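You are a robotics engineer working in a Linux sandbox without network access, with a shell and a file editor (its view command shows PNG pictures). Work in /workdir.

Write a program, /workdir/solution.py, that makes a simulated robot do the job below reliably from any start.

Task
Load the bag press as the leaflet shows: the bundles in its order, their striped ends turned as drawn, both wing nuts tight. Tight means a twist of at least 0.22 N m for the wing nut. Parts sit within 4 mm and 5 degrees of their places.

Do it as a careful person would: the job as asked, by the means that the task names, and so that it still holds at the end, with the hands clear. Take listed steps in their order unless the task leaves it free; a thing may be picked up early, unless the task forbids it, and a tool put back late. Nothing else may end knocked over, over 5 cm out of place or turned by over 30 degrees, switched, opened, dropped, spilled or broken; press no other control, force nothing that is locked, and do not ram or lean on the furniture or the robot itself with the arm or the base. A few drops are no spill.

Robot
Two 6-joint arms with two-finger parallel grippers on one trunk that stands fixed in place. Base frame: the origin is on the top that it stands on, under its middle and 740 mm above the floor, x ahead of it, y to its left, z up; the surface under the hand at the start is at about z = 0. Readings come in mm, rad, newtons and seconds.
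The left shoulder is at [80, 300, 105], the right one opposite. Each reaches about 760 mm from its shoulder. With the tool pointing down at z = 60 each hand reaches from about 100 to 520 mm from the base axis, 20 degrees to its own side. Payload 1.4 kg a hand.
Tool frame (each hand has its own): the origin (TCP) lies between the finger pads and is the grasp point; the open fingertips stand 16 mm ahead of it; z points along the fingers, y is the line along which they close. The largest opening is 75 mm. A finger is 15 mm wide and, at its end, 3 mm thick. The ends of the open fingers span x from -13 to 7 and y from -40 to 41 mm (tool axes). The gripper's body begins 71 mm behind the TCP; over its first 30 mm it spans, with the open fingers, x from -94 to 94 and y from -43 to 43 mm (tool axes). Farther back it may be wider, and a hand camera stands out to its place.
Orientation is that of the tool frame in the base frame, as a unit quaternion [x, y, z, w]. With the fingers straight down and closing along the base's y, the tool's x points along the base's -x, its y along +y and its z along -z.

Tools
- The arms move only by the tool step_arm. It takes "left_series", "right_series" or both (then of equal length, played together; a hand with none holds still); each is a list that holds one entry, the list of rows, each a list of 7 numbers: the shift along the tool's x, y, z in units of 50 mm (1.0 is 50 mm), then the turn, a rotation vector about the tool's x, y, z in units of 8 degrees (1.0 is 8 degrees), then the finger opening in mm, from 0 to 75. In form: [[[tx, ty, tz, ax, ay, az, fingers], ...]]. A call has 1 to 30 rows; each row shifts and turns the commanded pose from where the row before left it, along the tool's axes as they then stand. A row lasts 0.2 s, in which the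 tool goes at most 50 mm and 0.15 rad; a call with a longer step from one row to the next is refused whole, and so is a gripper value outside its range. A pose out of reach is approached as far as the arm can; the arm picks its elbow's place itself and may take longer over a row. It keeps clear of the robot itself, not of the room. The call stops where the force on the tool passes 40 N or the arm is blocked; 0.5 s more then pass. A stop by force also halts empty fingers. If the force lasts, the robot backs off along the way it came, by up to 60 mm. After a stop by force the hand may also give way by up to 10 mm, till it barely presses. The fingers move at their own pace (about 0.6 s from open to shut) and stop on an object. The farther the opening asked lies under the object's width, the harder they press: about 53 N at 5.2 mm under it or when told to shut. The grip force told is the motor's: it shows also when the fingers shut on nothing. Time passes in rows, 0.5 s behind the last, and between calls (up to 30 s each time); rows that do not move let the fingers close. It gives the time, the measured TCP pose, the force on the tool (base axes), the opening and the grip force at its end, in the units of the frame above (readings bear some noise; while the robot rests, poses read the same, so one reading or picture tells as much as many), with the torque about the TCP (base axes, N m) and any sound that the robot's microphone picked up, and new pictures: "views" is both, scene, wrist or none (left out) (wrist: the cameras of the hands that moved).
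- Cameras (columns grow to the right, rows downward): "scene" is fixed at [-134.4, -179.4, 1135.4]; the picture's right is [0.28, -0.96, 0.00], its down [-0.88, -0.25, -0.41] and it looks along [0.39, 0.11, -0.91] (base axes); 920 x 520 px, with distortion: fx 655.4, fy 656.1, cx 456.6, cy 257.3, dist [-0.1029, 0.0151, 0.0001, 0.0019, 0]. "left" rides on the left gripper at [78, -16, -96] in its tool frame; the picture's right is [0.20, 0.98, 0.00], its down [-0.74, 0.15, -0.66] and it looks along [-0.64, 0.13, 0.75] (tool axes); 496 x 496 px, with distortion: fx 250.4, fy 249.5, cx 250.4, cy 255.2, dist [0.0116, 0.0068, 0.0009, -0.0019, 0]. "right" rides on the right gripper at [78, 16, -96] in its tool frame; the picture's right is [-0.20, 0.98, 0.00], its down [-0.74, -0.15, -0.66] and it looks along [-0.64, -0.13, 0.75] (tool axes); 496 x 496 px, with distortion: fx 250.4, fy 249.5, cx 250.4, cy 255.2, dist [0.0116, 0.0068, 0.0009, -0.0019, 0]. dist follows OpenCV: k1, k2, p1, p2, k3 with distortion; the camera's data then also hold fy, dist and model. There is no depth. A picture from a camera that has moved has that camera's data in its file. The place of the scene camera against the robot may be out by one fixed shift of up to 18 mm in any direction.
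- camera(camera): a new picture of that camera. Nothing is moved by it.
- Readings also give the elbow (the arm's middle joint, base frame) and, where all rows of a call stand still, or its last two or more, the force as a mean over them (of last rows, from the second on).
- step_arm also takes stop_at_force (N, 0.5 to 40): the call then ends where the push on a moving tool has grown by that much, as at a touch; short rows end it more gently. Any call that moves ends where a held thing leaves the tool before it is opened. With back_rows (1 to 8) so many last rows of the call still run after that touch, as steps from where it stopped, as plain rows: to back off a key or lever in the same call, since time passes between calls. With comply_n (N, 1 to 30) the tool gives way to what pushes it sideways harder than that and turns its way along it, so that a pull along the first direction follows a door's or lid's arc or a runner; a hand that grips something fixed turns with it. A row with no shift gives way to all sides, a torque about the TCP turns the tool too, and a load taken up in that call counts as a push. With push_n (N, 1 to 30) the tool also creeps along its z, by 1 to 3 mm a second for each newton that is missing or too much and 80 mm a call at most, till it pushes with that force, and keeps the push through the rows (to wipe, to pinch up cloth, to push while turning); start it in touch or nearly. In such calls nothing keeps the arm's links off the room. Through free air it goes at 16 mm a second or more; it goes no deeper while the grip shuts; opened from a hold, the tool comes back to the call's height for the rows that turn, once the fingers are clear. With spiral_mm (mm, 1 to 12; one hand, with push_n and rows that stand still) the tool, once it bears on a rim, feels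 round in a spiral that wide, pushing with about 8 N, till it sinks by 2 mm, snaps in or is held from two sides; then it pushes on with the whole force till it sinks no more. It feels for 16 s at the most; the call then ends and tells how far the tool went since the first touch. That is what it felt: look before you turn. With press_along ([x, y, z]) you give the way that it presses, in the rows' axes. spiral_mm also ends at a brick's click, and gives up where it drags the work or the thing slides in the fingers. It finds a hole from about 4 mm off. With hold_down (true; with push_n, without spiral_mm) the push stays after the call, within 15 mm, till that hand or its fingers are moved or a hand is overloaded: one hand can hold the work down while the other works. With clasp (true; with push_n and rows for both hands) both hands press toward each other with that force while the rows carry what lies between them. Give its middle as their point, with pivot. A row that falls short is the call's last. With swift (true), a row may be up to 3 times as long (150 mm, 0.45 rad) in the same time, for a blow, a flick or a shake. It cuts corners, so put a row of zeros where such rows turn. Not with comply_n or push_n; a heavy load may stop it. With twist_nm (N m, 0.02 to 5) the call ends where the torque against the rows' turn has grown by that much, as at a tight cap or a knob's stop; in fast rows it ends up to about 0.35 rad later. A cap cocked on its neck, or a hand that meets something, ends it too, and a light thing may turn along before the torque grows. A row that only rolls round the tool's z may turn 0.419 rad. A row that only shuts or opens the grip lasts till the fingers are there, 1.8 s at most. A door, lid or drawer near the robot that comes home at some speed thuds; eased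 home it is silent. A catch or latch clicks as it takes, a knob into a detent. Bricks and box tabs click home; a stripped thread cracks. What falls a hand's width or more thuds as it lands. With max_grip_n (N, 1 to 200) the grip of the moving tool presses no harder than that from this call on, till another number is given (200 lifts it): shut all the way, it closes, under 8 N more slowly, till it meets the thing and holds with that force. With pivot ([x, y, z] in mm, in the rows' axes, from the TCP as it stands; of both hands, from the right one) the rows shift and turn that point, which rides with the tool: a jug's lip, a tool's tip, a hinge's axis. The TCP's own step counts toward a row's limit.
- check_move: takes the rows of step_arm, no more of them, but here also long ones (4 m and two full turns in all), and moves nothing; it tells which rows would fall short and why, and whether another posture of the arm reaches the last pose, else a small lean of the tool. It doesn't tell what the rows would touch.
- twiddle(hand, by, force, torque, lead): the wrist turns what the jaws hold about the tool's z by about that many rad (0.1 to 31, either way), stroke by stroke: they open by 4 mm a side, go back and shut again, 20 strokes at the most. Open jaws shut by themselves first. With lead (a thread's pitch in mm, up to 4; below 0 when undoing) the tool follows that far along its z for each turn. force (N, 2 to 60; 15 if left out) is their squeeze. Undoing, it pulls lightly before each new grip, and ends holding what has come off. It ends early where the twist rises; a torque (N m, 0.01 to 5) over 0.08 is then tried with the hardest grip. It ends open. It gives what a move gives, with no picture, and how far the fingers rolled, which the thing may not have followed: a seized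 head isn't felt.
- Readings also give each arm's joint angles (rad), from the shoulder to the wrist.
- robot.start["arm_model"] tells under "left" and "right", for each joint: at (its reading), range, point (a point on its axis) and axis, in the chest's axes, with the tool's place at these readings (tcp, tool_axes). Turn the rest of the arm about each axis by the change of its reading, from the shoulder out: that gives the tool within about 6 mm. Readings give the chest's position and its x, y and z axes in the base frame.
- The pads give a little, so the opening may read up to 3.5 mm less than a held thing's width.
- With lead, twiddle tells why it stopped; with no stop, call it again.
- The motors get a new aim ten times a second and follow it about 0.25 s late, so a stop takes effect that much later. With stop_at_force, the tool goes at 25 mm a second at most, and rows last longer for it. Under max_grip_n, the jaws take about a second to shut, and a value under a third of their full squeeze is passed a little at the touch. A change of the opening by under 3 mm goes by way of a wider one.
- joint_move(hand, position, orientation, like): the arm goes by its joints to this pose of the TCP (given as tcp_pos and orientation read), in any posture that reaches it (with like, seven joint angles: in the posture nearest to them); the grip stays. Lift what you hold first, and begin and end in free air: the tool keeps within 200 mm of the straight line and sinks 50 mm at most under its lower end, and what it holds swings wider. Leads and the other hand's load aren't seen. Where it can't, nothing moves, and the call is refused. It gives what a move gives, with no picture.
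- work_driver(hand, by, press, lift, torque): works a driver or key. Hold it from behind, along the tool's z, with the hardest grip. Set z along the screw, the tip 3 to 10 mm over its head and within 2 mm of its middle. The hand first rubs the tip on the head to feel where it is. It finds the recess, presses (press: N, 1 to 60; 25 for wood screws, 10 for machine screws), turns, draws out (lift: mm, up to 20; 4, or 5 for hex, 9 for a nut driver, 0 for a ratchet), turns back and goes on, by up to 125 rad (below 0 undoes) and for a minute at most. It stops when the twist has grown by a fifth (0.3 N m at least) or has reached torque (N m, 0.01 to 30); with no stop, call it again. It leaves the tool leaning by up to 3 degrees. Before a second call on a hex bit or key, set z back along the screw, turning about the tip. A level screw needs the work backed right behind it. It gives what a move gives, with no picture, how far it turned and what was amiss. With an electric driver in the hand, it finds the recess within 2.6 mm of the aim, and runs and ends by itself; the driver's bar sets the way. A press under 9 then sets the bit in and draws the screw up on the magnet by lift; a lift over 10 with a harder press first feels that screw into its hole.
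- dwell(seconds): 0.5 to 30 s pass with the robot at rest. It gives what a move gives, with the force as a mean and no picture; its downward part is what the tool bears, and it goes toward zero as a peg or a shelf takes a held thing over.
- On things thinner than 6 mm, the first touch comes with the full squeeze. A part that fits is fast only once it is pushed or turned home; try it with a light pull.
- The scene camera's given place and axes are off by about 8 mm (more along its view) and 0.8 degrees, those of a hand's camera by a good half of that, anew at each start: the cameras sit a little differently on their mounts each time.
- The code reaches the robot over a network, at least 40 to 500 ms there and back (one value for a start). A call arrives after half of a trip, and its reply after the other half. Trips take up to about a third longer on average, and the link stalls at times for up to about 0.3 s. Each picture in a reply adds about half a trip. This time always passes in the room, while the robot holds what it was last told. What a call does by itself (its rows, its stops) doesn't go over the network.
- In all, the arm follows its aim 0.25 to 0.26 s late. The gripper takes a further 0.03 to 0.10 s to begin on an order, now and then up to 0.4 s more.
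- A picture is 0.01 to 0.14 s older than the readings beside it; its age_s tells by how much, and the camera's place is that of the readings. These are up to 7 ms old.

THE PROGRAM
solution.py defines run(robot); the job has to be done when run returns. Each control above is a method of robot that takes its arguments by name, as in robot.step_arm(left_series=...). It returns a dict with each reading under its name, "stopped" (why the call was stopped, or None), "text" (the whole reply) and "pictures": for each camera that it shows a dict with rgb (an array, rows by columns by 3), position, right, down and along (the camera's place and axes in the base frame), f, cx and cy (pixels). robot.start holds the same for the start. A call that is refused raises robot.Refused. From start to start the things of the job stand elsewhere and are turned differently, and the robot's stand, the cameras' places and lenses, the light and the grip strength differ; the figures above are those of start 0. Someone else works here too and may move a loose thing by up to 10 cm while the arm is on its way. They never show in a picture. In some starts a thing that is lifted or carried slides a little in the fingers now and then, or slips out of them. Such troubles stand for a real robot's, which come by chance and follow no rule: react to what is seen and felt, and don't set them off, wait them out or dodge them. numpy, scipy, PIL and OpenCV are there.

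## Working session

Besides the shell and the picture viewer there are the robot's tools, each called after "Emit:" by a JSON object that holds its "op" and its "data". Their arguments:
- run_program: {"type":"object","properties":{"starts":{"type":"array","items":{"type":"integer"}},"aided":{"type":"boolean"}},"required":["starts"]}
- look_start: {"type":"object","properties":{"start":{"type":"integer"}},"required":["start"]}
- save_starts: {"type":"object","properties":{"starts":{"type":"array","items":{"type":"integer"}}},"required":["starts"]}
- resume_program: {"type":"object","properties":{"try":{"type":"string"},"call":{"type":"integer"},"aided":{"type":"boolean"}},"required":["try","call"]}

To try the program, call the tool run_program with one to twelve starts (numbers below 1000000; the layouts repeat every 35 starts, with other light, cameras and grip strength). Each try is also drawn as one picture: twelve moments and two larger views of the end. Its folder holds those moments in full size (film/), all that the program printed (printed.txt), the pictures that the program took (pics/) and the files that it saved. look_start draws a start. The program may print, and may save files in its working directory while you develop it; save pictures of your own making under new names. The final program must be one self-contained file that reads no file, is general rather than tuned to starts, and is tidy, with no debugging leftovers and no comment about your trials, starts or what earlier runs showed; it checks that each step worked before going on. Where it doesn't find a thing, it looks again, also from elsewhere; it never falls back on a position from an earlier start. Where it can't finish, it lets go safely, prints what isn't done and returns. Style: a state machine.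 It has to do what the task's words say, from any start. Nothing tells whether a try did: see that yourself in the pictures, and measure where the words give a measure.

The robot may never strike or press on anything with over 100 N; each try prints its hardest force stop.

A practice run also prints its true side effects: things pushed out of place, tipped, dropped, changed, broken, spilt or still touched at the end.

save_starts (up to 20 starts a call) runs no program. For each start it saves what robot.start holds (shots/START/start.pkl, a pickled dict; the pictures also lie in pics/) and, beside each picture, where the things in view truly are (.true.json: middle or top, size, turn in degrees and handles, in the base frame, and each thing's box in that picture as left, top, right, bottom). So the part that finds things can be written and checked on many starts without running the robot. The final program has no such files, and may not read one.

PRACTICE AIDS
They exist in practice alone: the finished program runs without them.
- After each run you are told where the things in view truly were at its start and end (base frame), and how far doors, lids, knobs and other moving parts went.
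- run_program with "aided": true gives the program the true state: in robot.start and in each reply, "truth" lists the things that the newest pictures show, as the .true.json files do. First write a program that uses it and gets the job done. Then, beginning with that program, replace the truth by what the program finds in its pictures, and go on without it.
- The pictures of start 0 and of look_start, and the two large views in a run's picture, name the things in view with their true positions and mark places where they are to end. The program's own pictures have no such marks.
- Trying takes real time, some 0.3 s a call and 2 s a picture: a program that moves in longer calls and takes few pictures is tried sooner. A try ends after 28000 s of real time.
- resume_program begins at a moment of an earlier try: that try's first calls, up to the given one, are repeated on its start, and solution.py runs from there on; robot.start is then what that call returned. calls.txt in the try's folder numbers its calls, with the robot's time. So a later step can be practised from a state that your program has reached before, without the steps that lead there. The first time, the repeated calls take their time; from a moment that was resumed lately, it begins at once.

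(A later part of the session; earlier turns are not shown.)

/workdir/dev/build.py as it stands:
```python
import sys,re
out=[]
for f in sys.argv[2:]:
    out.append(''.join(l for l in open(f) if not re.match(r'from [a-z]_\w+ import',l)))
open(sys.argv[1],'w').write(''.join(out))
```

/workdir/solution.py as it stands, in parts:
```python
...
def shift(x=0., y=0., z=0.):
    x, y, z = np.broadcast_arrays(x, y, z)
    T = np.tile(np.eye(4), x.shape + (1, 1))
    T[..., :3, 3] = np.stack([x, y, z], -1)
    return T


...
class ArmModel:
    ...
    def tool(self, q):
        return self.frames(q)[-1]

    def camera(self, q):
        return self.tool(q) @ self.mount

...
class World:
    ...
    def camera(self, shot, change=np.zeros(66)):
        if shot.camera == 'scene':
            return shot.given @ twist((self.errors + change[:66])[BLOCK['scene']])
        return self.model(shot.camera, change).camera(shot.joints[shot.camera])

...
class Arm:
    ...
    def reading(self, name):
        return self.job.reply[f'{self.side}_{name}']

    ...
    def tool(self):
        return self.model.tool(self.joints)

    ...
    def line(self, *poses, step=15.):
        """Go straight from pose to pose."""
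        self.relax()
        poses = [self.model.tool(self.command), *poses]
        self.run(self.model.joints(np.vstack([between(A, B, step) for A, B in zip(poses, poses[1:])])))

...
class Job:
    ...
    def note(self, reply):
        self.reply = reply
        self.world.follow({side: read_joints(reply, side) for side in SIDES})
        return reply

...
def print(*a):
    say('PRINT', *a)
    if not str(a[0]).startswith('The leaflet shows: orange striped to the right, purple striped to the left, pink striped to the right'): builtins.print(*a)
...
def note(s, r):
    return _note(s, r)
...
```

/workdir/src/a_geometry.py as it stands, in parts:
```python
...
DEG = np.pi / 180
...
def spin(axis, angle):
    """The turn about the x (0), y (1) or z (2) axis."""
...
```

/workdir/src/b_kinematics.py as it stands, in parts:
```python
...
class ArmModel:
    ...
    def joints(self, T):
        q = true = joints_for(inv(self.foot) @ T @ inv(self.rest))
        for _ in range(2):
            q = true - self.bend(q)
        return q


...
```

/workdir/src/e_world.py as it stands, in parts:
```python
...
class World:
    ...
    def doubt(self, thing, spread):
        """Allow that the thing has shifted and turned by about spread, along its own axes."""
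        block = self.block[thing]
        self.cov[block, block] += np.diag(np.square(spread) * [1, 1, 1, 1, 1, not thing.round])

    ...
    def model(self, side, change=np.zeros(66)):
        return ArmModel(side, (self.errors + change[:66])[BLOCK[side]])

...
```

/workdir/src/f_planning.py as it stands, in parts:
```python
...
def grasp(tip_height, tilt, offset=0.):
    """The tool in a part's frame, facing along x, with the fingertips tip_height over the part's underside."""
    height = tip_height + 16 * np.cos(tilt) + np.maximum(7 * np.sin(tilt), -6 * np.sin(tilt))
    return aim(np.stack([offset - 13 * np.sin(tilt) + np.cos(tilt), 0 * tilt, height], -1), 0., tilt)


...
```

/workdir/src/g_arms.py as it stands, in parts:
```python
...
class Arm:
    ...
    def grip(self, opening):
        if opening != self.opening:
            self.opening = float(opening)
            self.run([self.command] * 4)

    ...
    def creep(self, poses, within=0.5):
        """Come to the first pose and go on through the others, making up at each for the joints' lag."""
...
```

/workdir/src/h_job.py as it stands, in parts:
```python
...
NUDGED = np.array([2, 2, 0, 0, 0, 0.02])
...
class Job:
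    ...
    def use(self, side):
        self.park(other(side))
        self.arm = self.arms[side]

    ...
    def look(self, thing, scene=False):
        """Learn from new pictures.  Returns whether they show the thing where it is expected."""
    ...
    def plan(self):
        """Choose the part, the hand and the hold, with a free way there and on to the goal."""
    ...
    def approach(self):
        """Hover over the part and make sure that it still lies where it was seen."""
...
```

View /workdir/tmp/a.png

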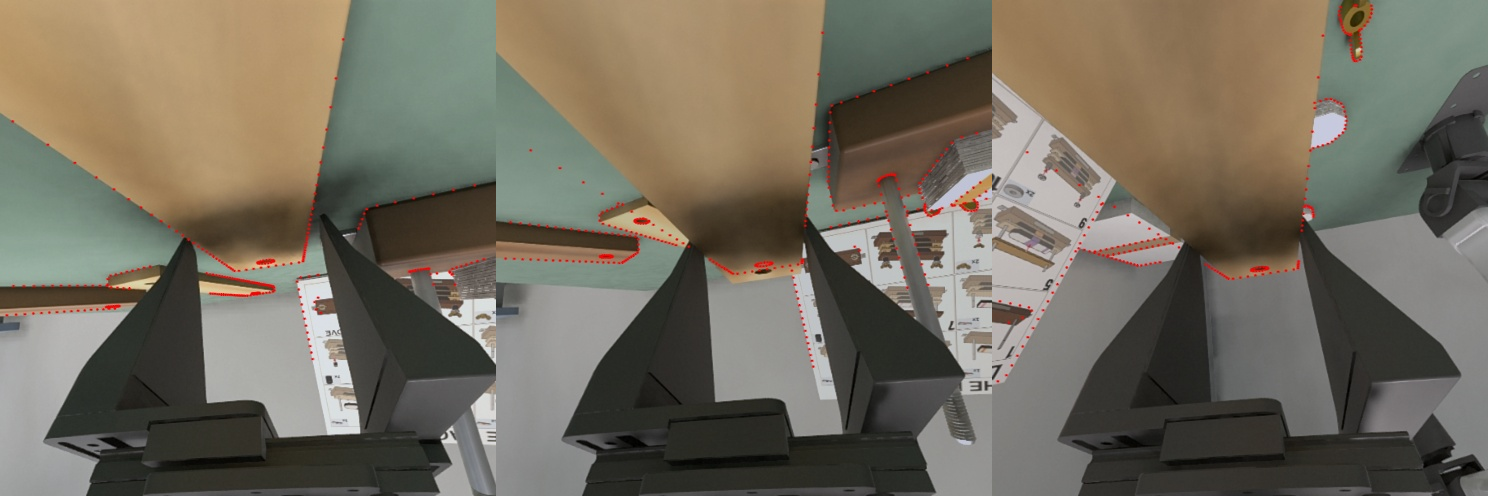

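```bash
cd /workdir && grep -nE "^[A-Z]|carry|see|find" runs/030_start4/out.txt | awk -F: '$1>330' | cut -c1-200 | head -120
```

```text
335:RELEASE 264 t 426.5 cpu 26 pink bundle [319.7 489.9  -0.1] rel [-485.5  105.8   -0.1    0.1    0.1 -170. ] true [336.0, 484.0, 21.0] 100.0 1 10.0
338:   see 267 left 1 pin(1055,0.67,0.00) [ 0.2  0.3  0.1 -0.   0.   0. ] sd [0.5 0.4 0.3 0.2 0.2 0.1]
339:   see 268 scene 13 pur?(95,0.30,0.00) pin(226,0.73,0.00) [-0.2 -0.2  0.1 -0.  -0.  -0. ] sd [0.5 0.4 0.3 0.2 0.2 0.1]
340:PLAN 268 t 429.8 cpu 26 pink bundle [319.6 489.8   0.2] rel [-485.4  105.8    0.2    0.     0.  -170. ] true [336.0, 483.0, 10.0] 99.0 0 0.0
341:APPROACH 268 t 429.8 cpu 26 pink bundle [319.6 489.8   0.2] rel [-485.4  105.8    0.2    0.     0.  -170. ] true [336.0, 483.0, 10.0] 99.0 0 0.0
342:   carry left True [ 32.6   0.  -22.3   0.  -15.9   0. ] [219.9   3.1  88. ] roll 0
344:   see 270 left 1 pin(806,0.79,0.00) [-0.7 -0.2 -0.   0.   0.   0.1] sd [0.6 0.5 0.2 0.2 0.1 0.2]
345:   see 271 scene 13 pur?(95,0.33,0.00) pin(188,0.86,0.00) [ 0.  -0.1  0.  -0.  -0.  -0. ] sd [0.5 0.4 0.2 0.2 0.1 0.2]
346:DESCEND 271 t 437.0 cpu 27 pink bundle [320.  489.3   0.1] rel [-484.9  106.2    0.1    0.    -0.  -169.9] true [336.0, 483.0, 10.0] 99.0 0 0.0
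348:   see 273 left 1 pin(817,0.83,0.00) [ 0.   0.2 -0.   0.  -0.  -0. ] sd [0.6 0.5 0.2 0.2 0.1 0.2]
353:   see 278 left 1 pin(835,0.76,0.00) [-0.1 -0.2 -0.  -0.   0.  -0.2] sd [0.6 0.5 0.2 0.2 0.1 0.2]
354:TAKE 278 t 445.6 cpu 27 pink bundle [320.  489.2   0.1] rel [-484.8  106.2    0.1    0.    -0.  -170.1] true [336.0, 483.0, 10.0] 99.0 0 0.0
357:   see 281 left 1 pin(729,0.71,0.00) [ 0.3 -0.3  0.2 -0.3 -0.1  0.2] sd [0.3 0.3 0.2 0.4 0.2 0.3]
358:   see 282 scene 12 pur?(95,0.30,0.00) pin?(111,0.45,0.00) [ 0.  0. -0. -0. -0. -0.] sd [0.3 0.3 0.2 0.4 0.2 0.3]
359:BRING 282 t 449.5 cpu 27 pink bundle [319.4 489.2  55. ] rel [-484.8  105.6   55.    -0.4    0.2 -170.2] true [336.0, 483.0, 65.0] 99.0 0 54.0
361:   see 284 left 8 pur?(112,0.00,0.00) pin(729,0.84,0.00) bea?(21,0.40,0.00) [ 0.2  0.1 -0.1 -0.1 -0.  -0. ] sd [0.3 0.2 0.3 0.3 0.2 0.3]
362:   see 285 scene 7 pur?(88,0.33,0.00) boa?(94,0.31,0.00) [-0. -0. -0. -0. -0. -0.] sd [0.3 0.2 0.3 0.3 0.2 0.3]
363:LOWER 285 t 457.1 cpu 28 pink bundle [220.    7.1 181.1] rel [ -4.    0.2 181.    0.    0.5   0.4] true [230.0, 5.0, 191.0] -89.0 1 180.0
365:   see 287 left 7 pin(590,0.91,0.00) [ 0. -0. -0. -0. -0.  0.] sd [0.4 0.2 0.3 0.3 0.2 0.3]
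366:   see 288 scene 7 pur?(55,0.16,0.00) boa?(81,0.32,0.00) [-0.  0.  0. -0.  0. -0.] sd [0.4 0.2 0.3 0.3 0.2 0.3]
371:RELEASE 292 t 467.1 cpu 28 pink bundle [219.2   2.9  88.3] rel [ 0.3 -0.6 88.2 -0.1  0.1 -0.1] true [231.0, 2.0, 106.0] -90.0 0 95.0
374:   see 295 left 9 pur?(36,0.00,0.00) pin(769,0.83,0.00) [-0.5  0.8 -0.1 -0.  -0.  -0. ] sd [0.4 0.2 0.3 0.2 0.1 0.2]
375:   see 296 scene 7 pur?(85,0.38,0.00) pin(132,0.52,0.00) boa?(107,0.37,0.00) boa?(96,0.27,0.00) [-0. -0. -0. -0. -0. -0.] sd [0.4 0.2 0.3 0.2 0.1 0.2]
376:NEXT_STEP 296 t 470.5 cpu 28 pink bundle [220.    3.4  87.9] rel [-0.3  0.2 87.8 -0.  -0.  -0.2] true [230.0, 0.0, 98.0] -90.0 0 88.0
377:PLAN 296 t 470.5 cpu 28 
378:APPROACH 296 t 470.5 cpu 28 beam [ 261.4 -493.4   -0. ] rel [497.   35.4  -0.1   0.    0.   46.7] true [266.0, -496.0, 9.0] -43.0 0 0.0
379:   carry right True [ 23.5   0.  -21.4   0.  -19.9   0. ] [219.8   3.1 108. ] roll -0
382:   see 299 right 0 bea!(538,0.00,1.00) [ 0.  0. -0.  0.  0.  0.] sd [2.1 2.1 0.  0.  0.  1.2]
383:   see 300 scene 7 pur?(36,0.33,0.00) boa?(88,0.46,0.00) boa?(55,0.43,0.00) bea!(34,0.00,1.00) [-0.  0. -0.  0.  0.  0.] sd [2.1 2.1 0.  0.  0.  1.2]
384:   find beam 2 [ 352.6 -460.8]
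385:PLAN 300 t 479.2 cpu 29 beam [ 352.6 -460.8    0. ] rel [465.5 126.7  -0.1   0.    0.   43.3] true [357.0, -464.0, 9.0] -46.0 0 0.0
386:APPROACH 300 t 479.2 cpu 29 beam [ 352.6 -460.8    0. ] rel [465.5 126.7  -0.1   0.    0.   43.3] true [357.0, -464.0, 9.0] -46.0 0 0.0
387:   carry right True [ 23.5   0.  -21.4   0.  -19.9   0. ] [219.9   3.1 108. ] roll -0
389:   see 302 right 1 bea(528,1.00,0.00) [ 0.6  0.2 -0.   0.  -0.   0.2] sd [1.2 0.5 0.  0.  0.  0.1]
390:   see 303 scene 8 pur?(36,0.33,0.00) boa?(88,0.50,0.00) boa?(55,0.47,0.00) bea(92,0.98,0.00) [-0.4 -0.2 -0.  -0.  -0.   0. ] sd [0.9 0.5 0.  0.  0.  0.1]
391:DESCEND 303 t 482.5 cpu 30 beam [ 352.8 -461.    -0. ] rel [465.7 126.9  -0.1   0.    0.   43.5] true [357.0, -464.0, 9.0] -46.0 0 0.0
393:   see 305 right 1 bea(544,1.00,0.00) [ 0.1  0.8 -0.  -0.  -0.   0.2] sd [1.4 0.5 0.  0.  0.  0.1]
398:   see 310 right 1 bea(535,0.97,0.00) [ 0.4 -0.   0.   0.  -0.   0. ] sd [0.8 0.5 0.  0.  0.  0.1]
399:TAKE 310 t 490.8 cpu 30 beam [ 353.7 -460.8   -0. ] rel [465.6 127.8  -0.1   0.    0.   43.7] true [357.0, -464.0, 9.0] -46.0 0 0.0
402:   see 313 right 1 bea(446,1.00,0.00) [ 0.4 -0.7 -0.1  0.1 -0.1  0.1] sd [0.2 0.2 0.2 0.5 0.1 0.2]
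403:   see 314 scene 9 pur?(36,0.40,0.00) boa?(88,0.48,0.00) bea(60,1.00,0.00) [-0.  0. -0. -0. -0. -0.] sd [0.2 0.2 0.2 0.5 0.1 0.2]
404:BRING 314 t 494.6 cpu 30 beam [ 354.1 -461.3   53.5] rel [466.1 128.2  53.4   0.2   0.1  43.7] true [358.0, -465.0, 62.0] -46.0 0 53.0
406:   see 316 right 6 bea(454,0.68,0.00) [-1.  -0.  -0.8  0.1  1.2 -0.1] sd [0.3 0.3 0.4 0.5 0.2 0.2]
407:   see 317 scene 5 pur?(36,0.33,0.00) boa?(73,0.38,0.00) boa?(55,0.47,0.00) bea(132,0.88,0.00) [-0.1  0.1 -0.2  0.   0.1  0.1] sd [0.3 0.2 0.3 0.5 0.2 0.2]
408:THREAD 317 t 501.1 cpu 31 beam [242.1  -3.  181.6] rel [  6.4  22.2 181.5  -3.8  -6.3 175.1] true [252.0, -8.0, 189.0] 86.0 6 169.0
412:PRINT Setback in thread: the arm fell short
413:RECOVER 320 t 507.3 cpu 31 beam [232.6  -0.7 185.2] rel [  4.   12.7 185.1  -1.6  -4.4 176.8] true [252.0, -8.0, 189.0] 86.0 6 169.0
415:BRING 321 t 508.3 cpu 31 beam [232.4  -0.6 185.2] rel [  3.9  12.5 185.2  -1.5  -4.3 176.8] true [252.0, -8.0, 189.0] 86.0 6 169.0
417:   see 323 right 0 bea!(471,0.01,0.26) nut!(174,0.02,0.61) was!(51,0.09,0.37) sle!(102,0.02,0.58) [ 0.  0. -0. -0.  0.  0.] sd [1.  0.3 0.6 0.5 0.6 0.3]
418:   see 324 scene 4 pur?(36,0.33,0.00) boa?(69,0.39,0.00) boa?(53,0.49,0.00) bea?(122,0.04,0.00) [-0.8  0.   0.1  0.   0.1 -0. ] sd [0.9 0.3 0.6 0.5 0.6 0.3]
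419:THREAD 324 t 509.5 cpu 31 beam [226.7   0.1 184.4] rel [  3.2   6.8 184.4  -1.1  -2.1 178. ] true [244.0, -7.0, 191.0] 82.0 6 168.0
431:   see 336 right 1 bea!(470,0.07,0.41) nut!(174,0.01,0.63) was!(32,0.00,1.00) was!(51,0.09,0.45) sle!(31,0.00,1.00) [ 0. -0.  0. -0. -0. -0.] sd [1.  0.4 0.8 0.5 1.3 0.3]
432:   see 337 scene 4 pur?(36,0.33,0.00) boa?(64,0.35,0.00) boa?(53,0.49,0.00) bea?(108,0.10,0.02) [-0.8  0.   0.2  0.   1.9  0. ] sd [0.8 0.4 0.7 0.5 0.7 0.3]
433:   find washer 2 None
434:   find sleeve 2 None
446:   see 349 right 1 bea?(444,0.10,0.19) nut!(176,0.00,0.60) was!(51,0.11,0.37) [ 0.5 -0.3  2.1 -0.1  4.9  0.2] sd [0.9 0.3 0.4 0.5 0.2 0.3]
447:   see 350 scene 4 pur?(36,0.33,0.00) boa?(64,0.31,0.00) boa?(53,0.45,0.00) bea?(108,0.16,0.02) [ 0. -0.  0. -0.  0. -0.] sd [0.8 0.3 0.4 0.5 0.2 0.3]
459:   see 362 right 0 bea?(457,0.05,0.17) nut!(201,0.09,0.41) was!(54,0.20,0.29) sle?(119,0.00,0.00) [-0.  -0.1  0.   0.  -0.1  0. ] sd [0.8 0.3 0.5 0.6 0.3 0.3]
460:   see 363 scene 4 pur?(36,0.33,0.00) boa?(64,0.35,0.00) boa?(53,0.49,0.00) bea?(102,0.00,0.00) [-0.1 -0.   0.   0.   0.  -0. ] sd [0.8 0.3 0.5 0.6 0.3 0.3]
472:   see 375 right 0 bea?(452,0.05,0.19) nut!(196,0.13,0.50) was!(53,0.15,0.29) sle?(117,0.00,0.00) [ 0.   0.1  0.1 -0.   0.1 -0. ] sd [0.9 0.3 0.6 0.6 0.4 0.4]
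473:   see 376 scene 5 pur?(36,0.33,0.00) boa?(61,0.40,0.00) bea?(112,0.02,0.00) [-0.4 -0.   0.1  0.   0.  -0.1] sd [0.8 0.3 0.6 0.6 0.4 0.4]
474:LOWER 376 t 570.8 cpu 33 beam [217.7   4.4 172.1] rel [ -1.3  -2.1 172.1   0.3  -0.1 178.4] true [237.0, -3.0, 174.0] 78.0 8 150.0
476:PRINT Setback in lower: the arm fell short
477:RECOVER 377 t 573.8 cpu 33 beam [217.2  21.7 138.8] rel [ -18.6   -2.4  138.8   -7.8    6.7 -177.9] true [237.0, -3.0, 174.0] 78.0 8 150.0
479:PRINT Setback in recover: the arm fell short
480:RECOVER 378 t 575.6 cpu 33 beam [220.1  11.6 152.9] rel [  -8.5    0.3  152.9   -0.6    2.4 -177.4] true [237.0, -3.0, 174.0] 78.0 8 150.0
482:BRING 379 t 577.2 cpu 33 beam [223.    8.8 179.9] rel [  -5.6    3.2  179.8    1.4    1.5 -175.8] true [237.0, -3.0, 174.0] 78.0 8 150.0
484:   see 381 right 0 bea?(448,0.00,0.05) nut?(181,0.00,0.00) was?(51,0.00,0.00) sle?(111,0.00,0.00) [0.4 0.  0.5 0.5 0.3 0.6] sd [0.8 0.4 0.8 0.6 0.6 0.3]
485:   see 382 scene 3 pur?(36,0.45,0.00) pin?(113,0.09,0.00) boa?(66,0.20,0.00) boa?(53,0.49,0.00) bea?(122,0.49,0.08) [-0.5  0.5 -1.4 -0.2  0.9  0.2] sd [0.8 0.4 0.7 0.6 0.5 0.3]
486:THREAD 382 t 578.4 cpu 33 beam [219.5   2.8 181.5] rel [   0.3   -0.4  181.4    2.7   -1.3 -177.3] true [240.0, -8.0, 175.0] 79.0 32 94.0
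498:   see 394 right 0 bea?(409,0.03,0.00) nut?(202,0.00,0.00) was?(54,0.00,0.00) sle?(119,0.00,0.00) [ 0.  -0.1  0.2  0.   3.3  0.1] sd [0.7 0.4 0.8 0.6 0.5 0.3]
499:   see 395 scene 4 pur?(36,0.45,0.00) pin?(90,0.13,0.00) boa?(61,0.16,0.00) boa?(53,0.49,0.00) bea(116,0.71,0.00) [-0.1  0.3 -1.2  0.   0.6  0.2] sd [0.7 0.4 0.7 0.6 0.4 0.3]
511:   see 407 right 0 bea?(417,0.00,0.03) nut?(207,0.00,0.00) was?(55,0.00,0.00) sle?(122,0.00,0.00) [ 0.1  0.1 -0.2 -0.  -1.4 -0.1] sd [0.6 0.4 0.9 0.6 0.5 0.3]
512:   see 408 scene 3 pur?(36,0.38,0.00) pin?(95,0.12,0.00) boa?(61,0.16,0.00) boa?(53,0.49,0.00) bea?(111,0.46,0.12) [-0.2  0.4 -1.6 -0.   0.8  0.2] sd [0.6 0.4 0.8 0.6 0.5 0.3]
513:LOWER 408 t 608.4 cpu 34 beam [218.   -1.3 169.2] rel [  4.4  -1.9 169.2  -0.6   0.7 178.5] true [236.0, -13.0, 163.0] 78.0 27 92.0
515:PRINT Setback in lower: the arm fell short
516:RECOVER 409 t 611.4 cpu 34 beam [222.9  27.9 139.9] rel [ -24.8    3.3  139.9  -10.5    4.  -178.7] true [236.0, -13.0, 163.0] 78.0 27 92.0
518:BRING 410 t 613.1 cpu 34 beam [224.3  17.  159.9] rel [-13.8   4.6 159.8   3.3  -0.9 178.6] true [236.0, -13.0, 163.0] 78.0 27 92.0
520:PRINT Setback in bring: stopped in row 5 (right hand): the held thing left the tool; the commanded pose is now the measured one
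521:RECOVER 411 t 614.9 cpu 34 beam [208.8  35.8 253.6] rel [ -32.8  -10.6  253.5  -23.1    4.  -174.8] true [236.0, -13.0, 163.0] 78.0 27 92.0
524:SEARCH 413 t 619.3 cpu 34 
526:   find beam 1 [70.7 17.9]
527:   find washer 1 [347.5  18.1]
528:   find sleeve 1 None
529:PLAN 415 t 624.3 cpu 34 beam [70.7 17.9 -0. ] rel [ -16.7 -148.9   -0.     0.     0.   171.6] true [82.0, 19.0, 9.0] 83.0 0 0.0
530:PRINT Setback in plan: no hand can fetch the beam
531:RECOVER 415 t 624.3 cpu 35 beam [70.7 17.9 -0. ] rel [ -16.7 -148.9   -0.     0.     0.   171.6] true [82.0, 19.0, 9.0] 83.0 0 0.0
533:SEARCH 416 t 627.1 cpu 35 
535:   find beam 1 [71.  20.3]
536:   find sleeve 1 None
537:PLAN 418 t 628.3 cpu 35 beam [71.  20.3  0. ] rel [ -19.1 -148.6   -0.    -0.     0.    -7.4] true [82.0, 19.0, 9.0] 83.0 0 0.0
538:PRINT Setback in plan: no hand can fetch the beam
539:RECOVER 418 t 628.3 cpu 35 beam [71.  20.3  0. ] rel [ -19.1 -148.6   -0.    -0.     0.    -7.4] true [82.0, 19.0, 9.0] 83.0 0 0.0
541:SEARCH 419 t 631.1 cpu 35 
543:   find beam 1 [70.5 15. ]
544:   find sleeve 1 None
545:PLAN 421 t 632.3 cpu 35 beam [70.5 15.  -0. ] rel [ -13.8 -149.2   -0.     0.     0.   171.6] true [82.0, 19.0, 9.0] 83.0 0 0.0
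546:PRINT Setback in plan: no hand can fetch the beam
547:RECOVER 421 t 632.3 cpu 36 beam [70.5 15.  -0. ] rel [ -13.8 -149.2   -0.     0.     0.   171.6] true [82.0, 19.0, 9.0] 83.0 0 0.0
549:SEARCH 422 t 635.0 cpu 36 
551:   find beam 1 [70.7 17.8]
552:   find sleeve 1 None
553:PLAN 424 t 636.2 cpu 36 beam [70.7 17.8 -0. ] rel [ -16.7 -148.9   -0.     0.     0.   171.6] true [82.0, 19.0, 9.0] 83.0 0 0.0
554:PRINT Setback in plan: no hand can fetch the beam
555:GIVE_UP 424 t 636.2 cpu 36 beam [70.7 17.8 -0. ] rel [ -16.7 -148.9   -0.     0.     0.   171.6] true [82.0, 19.0, 9.0] 83.0 0 0.0
556:PRINT Not done: fit the beam, fit the left sleeve, fit the right sleeve, fit the left washer, fit the right washer, fit the left nut, fit the right nut, tighten the nuts
```

View /workdir/runs/030_start4/film.png

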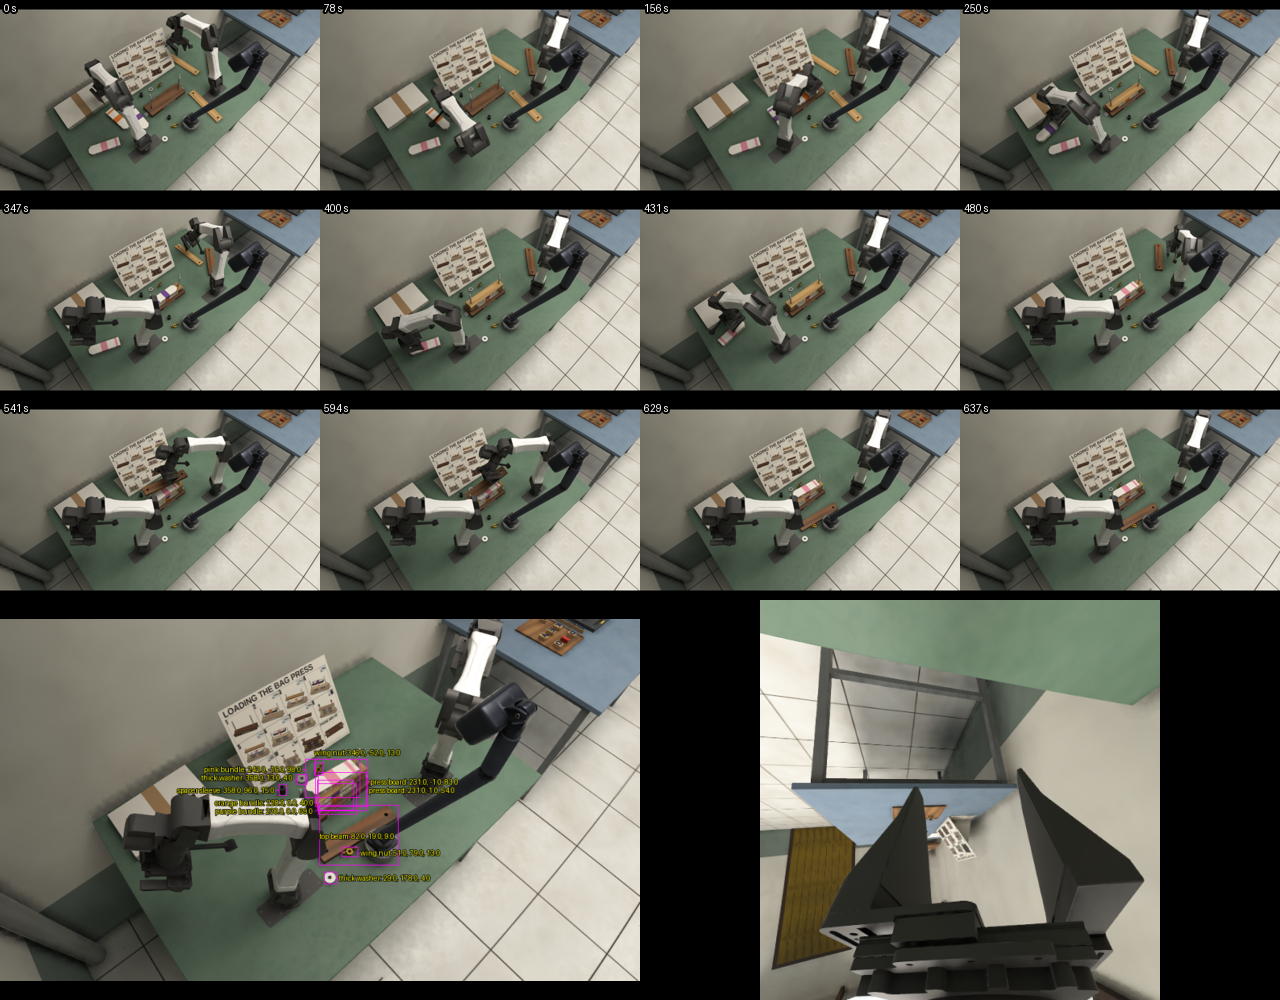

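```bash
cd /workdir && sed -n '400,416p' runs/030_start4/out.txt | cut -c1-230; grep -n "^31[4-9] \|^32[0-2] " runs/030_start4/calls.txt | cut -c1-200; echo; sed -n '/^NEXT_STEP 4[0-9] /,/^NEXT_STEP 8/p' runs/030_start20/out.txt | grep -E "^[A-Z]|see|carry" | cut -c1-200 | head -30; grep -n "RECOVER 525" runs/030_start20/out.txt
```

```text
     . 311 r 4 at [ 336.8 -444.1   21. ] lag [ 1.6 -0.6  1.7] F [-1.6  1.4  2.8] Mz -0.03 w 53.6 
     . 312 r 4 at [ 354.3 -460.5   53.6] lag [ 0.2  0.2 -1.9] F [-3.4  2.  -3.2] Mz -0.02 w 53.6 
   see 313 right 1 bea(446,1.00,0.00) [ 0.4 -0.7 -0.1  0.1 -0.1  0.1] sd [0.2 0.2 0.2 0.5 0.1 0.2]
   see 314 scene 9 pur?(36,0.40,0.00) boa?(88,0.48,0.00) bea(60,1.00,0.00) [-0.  0. -0. -0. -0. -0.] sd [0.2 0.2 0.2 0.5 0.1 0.2]
BRING 314 t 494.6 cpu 30 beam [ 354.1 -461.3   53.5] rel [466.1 128.2  53.4   0.2   0.1  43.7] true [358.0, -465.0, 62.0] -46.0 0 53.0
     . 315 r 4 at [239.9  -1.7 183.2] lag [17.1 -4.3  0.5] F [ 2.1 -5.7 -5.1] Mz -0.6 w 53.6 
   see 316 right 6 bea(454,0.68,0.00) [-1.  -0.  -0.8  0.1  1.2 -0.1] sd [0.3 0.3 0.4 0.5 0.2 0.2]
   see 317 scene 5 pur?(36,0.33,0.00) boa?(73,0.38,0.00) boa?(55,0.47,0.00) bea(132,0.88,0.00) [-0.1  0.1 -0.2  0.   0.1  0.1] sd [0.3 0.2 0.3 0.5 0.2 0.2]
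THREAD 317 t 501.1 cpu 31 beam [242.1  -3.  181.6] rel [  6.4  22.2 181.5  -3.8  -6.3 175.1] true [252.0, -8.0, 189.0] 86.0 6 169.0
     . 318 r 4 at [239.   -2.4 181.8] lag [16.1 -4.7 -0.7] F [10.8  0.6  0.9] Mz -1.09 w 53.6 
     . 319 r 5 at [235.3  -1.7 183.6] lag [15.8 -3.8 -0. ] F [13.  -2.  -0.1] Mz -1.74 w 53.6 
     . 320 r 5 at [232.6  -0.7 185.2] lag [26.8 -6.9  1.5] F [11.  -7.8 -2.8] Mz -2.08 w 53.8 
PRINT Setback in thread: the arm fell short
RECOVER 320 t 507.3 cpu 31 beam [232.6  -0.7 185.2] rel [  4.   12.7 185.1  -1.6  -4.4 176.8] true [252.0, -8.0, 189.0] 86.0 6 169.0
     . 321 r 1 at [232.4  -0.6 185.2] lag [-0.1  0.1 -0. ] F [14.7 -3.2  1.6] Mz -2.1 w 53.8 
BRING 321 t 508.3 cpu 31 beam [232.4  -0.6 185.2] rel [  3.9  12.5 185.2  -1.5  -4.3 176.8] true [252.0, -8.0, 189.0] 86.0 6 169.0
     . 322 r 2 at [226.8   0.9 184.3] lag [ 6.1 -1.9  1.5] F [14.8 -6.  -1.2] Mz -2.32 w 54.9 
314:314 495.3 s camera
315:315 501.1 s step_arm
316:316 501.4 s camera
317:317 501.8 s camera
318:318 503.8 s step_arm
319:319 505.5 s step_arm
320:320 507.3 s step_arm
321:321 508.3 s step_arm
322:322 509.5 s step_arm

NEXT_STEP 41 t 107.6 cpu 6 
PLAN 41 t 107.6 cpu 6 
APPROACH 41 t 107.6 cpu 7 orange bundle [254.2 386.3  -0. ] rel [-280.7  -57.9   -0.    -0.     0.    74.8] true [273.0, 380.0, 10.0] -15.0 0 0.0
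   carry left True [-53.2   0.  -22.1   0.  -35.8   0. ] [318.9 107.1  30. ] roll 0
   see 44 left 2 pre?(338,0.48,0.00) ora(736,0.88,0.00) [-0.7  0.8 -0.  -0.   0.   0.2] sd [0.8 1.4 0.  0.  0.  0.2]
   see 45 scene 13 [ 0.  0.  0. -0.  0. -0.] sd [0.7 1.4 0.  0.  0.  0.2]
DESCEND 45 t 113.1 cpu 7 orange bundle [253.8 387.3  -0. ] rel [-281.7  -58.3   -0.    -0.     0.    75. ] true [273.0, 380.0, 10.0] -15.0 0 0.0
   see 47 left 4 ora(825,0.90,0.00) [-0.3 -0.1  0.   0.  -0.   0.1] sd [0.8 1.4 0.  0.  0.  0.2]
   see 51 left 1 pre?(220,0.39,0.00) ora(811,0.81,0.00) pur?(236,0.47,0.00) [ 0.9  0.5  0.  -0.  -0.  -0.5] sd [0.8 1.4 0.  0.  0.  0.2]
TAKE 51 t 119.5 cpu 7 orange bundle [254.4 387.5  -0. ] rel [-281.9  -57.5   -0.    -0.    -0.    74.6] true [273.0, 380.0, 10.0] -15.0 0 0.0
   see 54 left 3 pre?(336,0.47,0.00) ora(748,0.81,0.00) [ 0.8 -0.8 -0.  -0.2 -0.  -0.4] sd [0.4 0.5 0.3 0.3 0.1 0.3]
   see 55 scene 13 [-0. -0. -0. -0. -0. -0.] sd [0.4 0.5 0.3 0.3 0.1 0.3]
BRING 55 t 123.0 cpu 8 orange bundle [255.8 387.3  50.9] rel [-281.7  -56.2   50.9   -0.4   -0.2   74.3] true [275.0, 381.0, 61.0] -15.0 0 51.0
   see 57 left 3 ora(751,0.76,0.00) [-0.2  0.   0.1 -0.   0.   0. ] sd [0.4 0.5 0.4 0.3 0.1 0.3]
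   see 58 scene 10 [ 0.  0. -0. -0.  0. -0.] sd [0.4 0.5 0.4 0.3 0.1 0.3]
LOWER 58 t 127.7 cpu 8 orange bundle [317.8 105.7 182.3] rel [  1.3  -1.1 182.3  -0.5  -0.4   0.1] true [330.0, 99.0, 193.0] -90.0 0 182.0
   see 60 left 7 ora?(778,0.61,0.14) boa?(103,0.33,0.00) [-3.5  0.3 -1.5 -0.1 -2.4 -0. ] sd [0.6 0.5 0.5 0.3 0.2 0.3]
   see 61 scene 10 [ 0. -0. -0.  0. -0.  0.] sd [0.6 0.5 0.5 0.3 0.2 0.3]
RELEASE 70 t 143.3 cpu 8 orange bundle [319.6 106.2  31. ] rel [ 1.   0.8 30.9  0.5 -0.3  0. ] true [328.0, 100.0, 46.0] -89.0 4 30.0
   see 73 left 9 ora(621,0.84,0.00) [ 1.3 -0.9 -0.1 -0.   0.1  0.6] sd [0.8 0.4 0.3 0.2 0.1 0.2]
   see 74 scene 11 ora(33,1.00,0.00) [-0.  0.  0. -0. -0.  0.] sd [0.8 0.4 0.3 0.2 0.1 0.2]
NEXT_STEP 74 t 146.4 cpu 9 orange bundle [318.8 104.9  29.9] rel [ 4.8 -0.3 29.9 -0.   0.1  0.6] true [330.0, 95.0, 40.0] -89.0 0 30.0
PLAN 74 t 146.4 cpu 9 
APPROACH 74 t 146.4 cpu 9 board [ 247.2 -125.9   -0. ] rel [233.7 -77.5  -0.   -0.    0.   88.1] true [253.0, -132.0, 5.0] -2.0 0 0.0
   carry left True [-53.2   0.  -19.1   0.  -35.8   0. ] [319.  109.7  50. ] roll 0
   see 77 left 9 pre?(557,0.45,0.00) boa(419,1.00,0.00) [ 0.2  0.6 -0.   0.  -0.  -0.1] sd [0.7 0.9 0.  0.  0.  0.2]
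   see 78 scene 14 boa(50,1.00,0.00) [ 0.  -0.3  0.   0.   0.   0.1] sd [0.7 0.9 0.  0.  0.  0.1]
DESCEND 78 t 153.2 cpu 9 board [ 247.5 -125.6   -0. ] rel [233.3 -77.2  -0.   -0.    0.   88.1] true [253.0, -132.0, 5.0] -2.0 0 0.0
   see 80 left 6 pre?(420,0.49,0.00) ora?(225,0.29,0.00) boa(449,1.00,0.00) [ 0.3  0.3  0.  -0.  -0.  -0.1] sd [0.9 0.9 0.  0.  0.  0.1]
   see 89 left 3 pre?(355,0.46,0.00) ora?(225,0.26,0.00) boa(426,0.98,0.00) bea?(77,0.38,0.00) [-0.   0.1 -0.  -0.  -0.  -0. ] sd [1.1 0.9 0.  0.  0.  0.1]
645:RECOVER 525 t 698.0 cpu 27 nut [ 495.7 -114.     0. ] rel [227.  171.8  -0.1   0.    0.  167.2] true [327.0, 213.0, 194.0] 13.0 0 181.0
```

```bash
cd /workdir && cat dev/mk.sh && cat > tmp/x1.py <<'E'
def run(robot):
    job = Job(robot); arm = job.arms['right']; arm.opening = 0.
    def tr(tag):
        r = robot.camera(camera='right')
        for x in r['truth']:
            if x['name'] == 'press board' and x['foot_top_z'][1] > 15:
                builtins.print(tag, np.round(arm.tool[:3, 3]), x['centre'], x['yaw'], x['tilt'], x['foot_top_z'], arm.reading('gripper_force'), arm.reading('gripper_width'))
    arm.line(shift(z=55) @ arm.tool); tr('lift')
    for k in range(3):
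        job.note(robot.dwell(seconds=3)); tr('dwell')
    for k in range(6):
        arm.line(shift(z=30 * (-1) ** k, x=40 * (-1) ** k) @ arm.tool, step=30); tr('move')
E
bash dev/mk.sh tmp/x1.py; tail -5 solution.py
```

```text
#!/bin/bash
# mk.sh [final | resume RUN/sNNNN.pkl [extra.py] | extra.py]: build solution.py
cd /workdir
if [ "$1" = final ]; then python dev/build.py solution.py src/[a-h]_*.py
elif [ "$1" = resume ]; then
python - "$2" > tmp/resume.py <<'P'
import sys,base64,zlib,re
print('RESUME = (%d, %r)' % (int(re.search(r's(\d+)\.pkl',sys.argv[1])[1]), base64.b64encode(zlib.compress(open(sys.argv[1],'rb').read())).decode()))
P
python dev/build.py solution.py src/[a-h]_*.py dev/z_debug.py tmp/resume.py "${@:3}"
else python dev/build.py solution.py src/[a-h]_*.py dev/z_debug.py "$@"; fi
python -m py_compile solution.py && wc -l solution.py
1757 solution.py
    arm.line(shift(z=55) @ arm.tool); tr('lift')
    for k in range(3):
        job.note(robot.dwell(seconds=3)); tr('dwell')
    for k in range(6):
        arm.line(shift(z=30 * (-1) ** k, x=40 * (-1) ** k) @ arm.tool, step=30); tr('move')
```

Emit:
{"op": "resume_program", "data": {"try": "030_start2", "call": 93, "aided": true}}

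```text
start 2: the program ran to its end; ended at 212 s after 20 calls; force stops 0; side effects: pr board0 is still touched; picture: runs/031_start2/film.png
truly, at the start (base frame, mm): orange bundle middle [346.0, 320.0, 10.0], turned -11.0 degrees; press board middle [218.0, -192.0, 5.0], turned 173.0 degrees; purple bundle middle [309.0, 216.0, 10.0], turned 4.0 degrees; press board middle [455.0, -294.0, 5.0], turned 7.0 degrees; pink bundle middle [330.0, 470.0, 10.0], turned -12.0 degrees; top beam middle [283.0, -445.0, 9.0], turned 29.0 degrees; spacer sleeve middle [476.0, 231.0, 15.0], turned 154.0 degrees; spacer sleeve middle [386.0, -52.0, 15.0], turned 147.0 degrees; thick washer middle [430.0, 148.0, 4.0], turned 82.0 degrees; thick washer middle [148.0, -74.0, 4.0], turned 29.0 degrees; wing nut middle [472.0, -19.0, 13.0], turned -107.0 degrees; wing nut middle [228.0, 102.0, 13.0], turned -82.0 degrees; blotting paper ream middle [650.0, 440.0, 15.0], turned -88.0 degrees; leaflet middle [616.0, 4.0, 133.0], turned -91.0 degrees
truly, at the end (base frame, mm): orange bundle middle [328.0, 0.0, 40.0], turned -90.0 degrees; press board middle [218.0, -191.0, 50.0], turned 173.0 degrees; purple bundle middle [309.0, 216.0, 10.0], turned 4.0 degrees; press board middle [455.0, -294.0, 5.0], turned 7.0 degrees; pink bundle middle [330.0, 470.0, 10.0], turned -12.0 degrees; top beam middle [283.0, -445.0, 9.0], turned 29.0 degrees; spacer sleeve middle [476.0, 231.0, 15.0], turned 154.0 degrees; spacer sleeve middle [386.0, -52.0, 15.0], turned 147.0 degrees; thick washer middle [430.0, 148.0, 4.0], turned 82.0 degrees; thick washer middle [148.0, -74.0, 4.0], turned 29.0 degrees; wing nut middle [472.0, -19.0, 13.0], turned -107.0 degrees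; wing nut middle [228.0, 102.0, 13.0], turned -82.0 degrees; leaflet middle [616.0, 4.0, 133.0], turned -91.0 degrees
lift [ 273. -198.   75.] [219.0, -191.0, 49.0] 172.0 9 [25.0, 74.0] 51.2 52.9
dwell [ 273. -197.   75.] [219.0, -191.0, 50.0] 172.0 9 [25.0, 75.0] 51.1 52.9
dwell [ 273. -197.   76.] [219.0, -191.0, 50.0] 172.0 9 [25.0, 75.0] 51.1 52.9
dwell [ 273. -197.   76.] [219.0, -191.0, 50.0] 172.0 9 [25.0, 75.0] 50.9 52.9
move [ 314. -197.  106.] [260.0, -190.0, 79.0] 172.0 10 [52.0, 107.0] 50.6 52.9
move [ 274. -198.   75.] [219.0, -191.0, 49.0] 173.0 9 [22.0, 75.0] 50.5 52.9
move [ 313. -198.  105.] [259.0, -191.0, 79.0] 173.0 10 [50.0, 107.0] 50.5 52.9
move [ 273. -197.   76.] [219.0, -192.0, 49.0] 173.0 10 [21.0, 77.0] 51.1 52.9
move [ 313. -196.  106.] [259.0, -190.0, 79.0] 173.0 10 [51.0, 108.0] 51.0 52.9
move [ 273. -197.   77.] [218.0, -191.0, 50.0] 173.0 10 [21.0, 78.0] 50.9 52.9
```

```bash
cd /workdir && cat > tmp/x1.py <<'E'
def run(robot):
    job = Job(robot); arm = job.arms['right']; arm.opening = 66.
    def tr(tag):
        r = robot.camera(camera='right')
        for x in r['truth']:
            if x['name'] == 'press board' and x['foot_top_z'][1] > 15:
                builtins.print(tag, np.round(arm.tool[:3, 3]), x['centre'], x['yaw'], x['tilt'], x['foot_top_z'], arm.reading('gripper_force'), arm.reading('gripper_width'))
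    T0 = arm.model.tool(arm.command); z0 = arm.tool[2, 3]
    def to(z): arm.run(arm.model.joints(shift(z=[z, z]) @ T0))
    for z in range(-1, -12, -1):
        to(z); builtins.print(z, '%.1f' % (arm.tool[2, 3] - z0), arm.reading('force')[2], end='; ')
    builtins.print()
    for z in (-7, -4, -2, 0, 1):
        to(6); to(3 + z); to(z); h = arm.tool[2, 3] - z0
        arm.grip(0); arm.run(arm.model.joints(shift(z=[15, 30, 45, 55]) @ T0)); tr('%d %.1f' % (z, h))
        arm.run(arm.model.joints(shift(z=[45, 30, 15, 8, 4, z, z]) @ T0)); arm.grip(66)
E
bash dev/mk.sh tmp/x1.py
```

```text
1761 solution.py
```

Emit:
{"op": "resume_program", "data": {"try": "030_start2", "call": 92, "aided": true}}

```text
start 2: the program crashed; ended at 197 s after 9 calls; force stops 1, the hardest at 43 N; side effects: none; picture: runs/032_start2/film.png
truly, at the start (base frame, mm): orange bundle middle [346.0, 320.0, 10.0], turned -11.0 degrees; press board middle [218.0, -192.0, 5.0], turned 173.0 degrees; purple bundle middle [309.0, 216.0, 10.0], turned 4.0 degrees; press board middle [455.0, -294.0, 5.0], turned 7.0 degrees; pink bundle middle [330.0, 470.0, 10.0], turned -12.0 degrees; top beam middle [283.0, -445.0, 9.0], turned 29.0 degrees; spacer sleeve middle [476.0, 231.0, 15.0], turned 154.0 degrees; spacer sleeve middle [386.0, -52.0, 15.0], turned 147.0 degrees; thick washer middle [430.0, 148.0, 4.0], turned 82.0 degrees; thick washer middle [148.0, -74.0, 4.0], turned 29.0 degrees; wing nut middle [472.0, -19.0, 13.0], turned -107.0 degrees; wing nut middle [228.0, 102.0, 13.0], turned -82.0 degrees; blotting paper ream middle [650.0, 440.0, 15.0], turned -88.0 degrees; leaflet middle [616.0, 4.0, 133.0], turned -91.0 degrees
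truly, at the end (base frame, mm): orange bundle middle [328.0, 0.0, 40.0], turned -90.0 degrees; press board middle [218.0, -192.0, 5.0], turned 173.0 degrees; purple bundle middle [309.0, 216.0, 10.0], turned 4.0 degrees; press board middle [455.0, -294.0, 5.0], turned 7.0 degrees; pink bundle middle [330.0, 470.0, 10.0], turned -12.0 degrees; top beam middle [283.0, -445.0, 9.0], turned 29.0 degrees; spacer sleeve middle [476.0, 231.0, 15.0], turned 154.0 degrees; spacer sleeve middle [386.0, -52.0, 15.0], turned 147.0 degrees; thick washer middle [430.0, 148.0, 4.0], turned 82.0 degrees; thick washer middle [148.0, -74.0, 4.0], turned 29.0 degrees; wing nut middle [472.0, -19.0, 13.0], turned -107.0 degrees; wing nut middle [228.0, 102.0, 13.0], turned -82.0 degrees; leaflet middle [616.0, 4.0, 133.0], turned -91.0 degrees
-1 -0.9 4.8; -2 -1.1 9.0; -3 -1.4 13.2; -4 -2.1 16.5; -5 -3.1 16.4; -6 -3.6 19.9; -7 -4.0 23.4; -8 -4.2 28.9; Traceback (most recent call last):
  File "<frozen runpy>", line 203, in _run_module_as_main
  File "<frozen runpy>", line 88, in _run_code
  File "solution.py", line 1756, in run
    to(z); builtins.print(z, '%.1f' % (arm.tool[2, 3] - z0), arm.reading('force')[2], end='; ')
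    ~~^^^
  File "solution.py", line 1754, in to
    def to(z): arm.run(arm.model.joints(shift(z=[z, z]) @ T0))
               ~~~~~~~^^^^^^^^^^^^^^^^^^^^^^^^^^^^^^^^^^^^^^^^
  File "solution.py", line 1703, in arun
    try: return _run(a, postures, **kw)
                ~~~~^^^^^^^^^^^^^^^^^^^
  File "solution.py", line 1066, in run
    raise Setback(reply['stopped'] or 'the arm fell short')
<run_path>.Setback: stopped in row 2 (right hand): the force on the tool passed its limit at 43 N (the readings are from after the stop); the commanded pose is now the measured one
```

```bash
cd /workdir && ls runs/030_start2/s*.pkl && cat > tmp/x1.py <<'E'
def experiment(s):
    s.plan(); part = s.part; base = s.carry.hold; arm = s.arms['right']; s.use('right')
    turn = spin(2, 0. if base[0, 0] < 0 else np.pi)
    for tilt, offset, tip in ((36, 60, 5), (36, 60, 3), (36, 60, 1), (20, 60, 1), (0, 60, 1), (36, 30, 1), (36, 0, 1)):
        s.carry.hold = hold = turn @ grasp(tip, np.array(tilt * DEG), offset)
        s.world.doubt(part, 3 * NUDGED)
        s.approach(); s.approach()
        goal = part.pose @ hold
        arm.line(shift(z=20) @ goal); s.look(part); goal = part.pose @ hold
        arm.creep(shift(z=[12, 6, 3, 1.5, 0]) @ goal, within=0.7)
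        dz, f = arm.tool[2, 3] - goal[2, 3], arm.reading('force')[2]
        arm.grip(0); arm.line(shift(z=55) @ goal)
        r = s.robot.camera(camera='right')
        for x in r['truth']:
            if x['name'] == 'press board' and x['foot_top_z'][1] > 15:
                builtins.print(tilt, offset, tip, 'dz %.1f' % dz, f, 'lift %.1f' % (arm.tool[2, 3] - goal[2, 3]), x['centre'][2], x['tilt'], x['foot_top_z'], arm.reading('gripper_width'))
        arm.line(shift(z=4) @ goal, shift(z=2) @ goal, step=8); arm.grip(66); arm.line(shift(z=55) @ goal)
Job.next_step = experiment
E
bash dev/mk.sh resume runs/030_start2/s0078.pkl tmp/x1.py
```

```text
runs/030_start2/s0043.pkl
runs/030_start2/s0078.pkl
1764 solution.py
```

Emit:
{"op": "resume_program", "data": {"try": "030_start2", "call": 78, "aided": true}}

```text
start 2: the program ran to its end; ended at 354 s after 147 calls; force stops 0; side effects: none; picture: runs/033_start2/film.png
truly, at the start (base frame, mm): orange bundle middle [346.0, 320.0, 10.0], turned -11.0 degrees; press board middle [218.0, -192.0, 5.0], turned 173.0 degrees; purple bundle middle [309.0, 216.0, 10.0], turned 4.0 degrees; press board middle [455.0, -294.0, 5.0], turned 7.0 degrees; pink bundle middle [330.0, 470.0, 10.0], turned -12.0 degrees; top beam middle [283.0, -445.0, 9.0], turned 29.0 degrees; spacer sleeve middle [476.0, 231.0, 15.0], turned 154.0 degrees; spacer sleeve middle [386.0, -52.0, 15.0], turned 147.0 degrees; thick washer middle [430.0, 148.0, 4.0], turned 82.0 degrees; thick washer middle [148.0, -74.0, 4.0], turned 29.0 degrees; wing nut middle [472.0, -19.0, 13.0], turned -107.0 degrees; wing nut middle [228.0, 102.0, 13.0], turned -82.0 degrees; blotting paper ream middle [650.0, 440.0, 15.0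], turned -88.0 degrees; leaflet middle [616.0, 4.0, 133.0], turned -91.0 degrees
truly, at the end (base frame, mm): orange bundle middle [328.0, 0.0, 40.0], turned -90.0 degrees; press board middle [207.0, -189.0, 5.0], turned 172.0 degrees; purple bundle middle [309.0, 216.0, 10.0], turned 4.0 degrees; press board middle [455.0, -294.0, 5.0], turned 7.0 degrees; pink bundle middle [330.0, 470.0, 10.0], turned -12.0 degrees; top beam middle [283.0, -445.0, 9.0], turned 29.0 degrees; spacer sleeve middle [476.0, 231.0, 15.0], turned 154.0 degrees; spacer sleeve middle [386.0, -52.0, 15.0], turned 147.0 degrees; thick washer middle [430.0, 148.0, 4.0], turned 82.0 degrees; thick washer middle [148.0, -74.0, 4.0], turned 29.0 degrees; wing nut middle [472.0, -19.0, 13.0], turned -107.0 degrees; wing nut middle [228.0, 102.0, 13.0], turned -82.0 degrees; leaflet middle [616.0, 4.0, 133.0], turned -91.0 degrees
36 60 5 dz -1.2 0.4 lift 55.9 54.0 9 [28.0, 79.0] 52.9
36 60 3 dz 0.7 1.2 lift 55.0 50.0 9 [25.0, 75.0] 52.9
36 60 1 dz -0.0 2.6 lift 56.9 53.0 8 [29.0, 76.0] 52.9
20 60 1 dz 1.0 1.2 lift 56.4 54.0 6 [35.0, 72.0] 52.9
0 60 1 dz -0.2 0.7 lift 54.3 52.0 6 [34.0, 70.0] 53.3
36 30 1 dz -0.1 1.3 lift 55.8 55.0 11 [26.0, 85.0] 52.9
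36 0 1 dz -0.4 0.4 lift 56.2 61.0 10 [33.0, 88.0] 52.9
t 353.7 cpu 6
```

```bash
cd /workdir && ls runs/033_start2/film | head -20; python - <<'E'
import cv2,numpy as np,glob
fs=sorted(glob.glob('/workdir/runs/030_start2/v00*.jpg'))
a=cv2.imread('/workdir/runs/030_start2/v0003.jpg') if False else cv2.imread('/workdir/runs/030_start2/v0080.jpg')
b=cv2.imread('/workdir/runs/030_start2/v0096.jpg')
cv2.imwrite('/workdir/tmp/a.png',np.hstack([cv2.resize(i[150:420,400:720],None,fx=2.3,fy=2.3,interpolation=cv2.INTER_CUBIC) for i in (a,b)]))
E
```

```text
00_0s.png
01_28s.png
02_51s.png
03_93s.png
04_125s.png
05_160s.png
06_179s.png
07_204s.png
08_230s.png
09_280s.png
10_320s.png
11_354s.png
```

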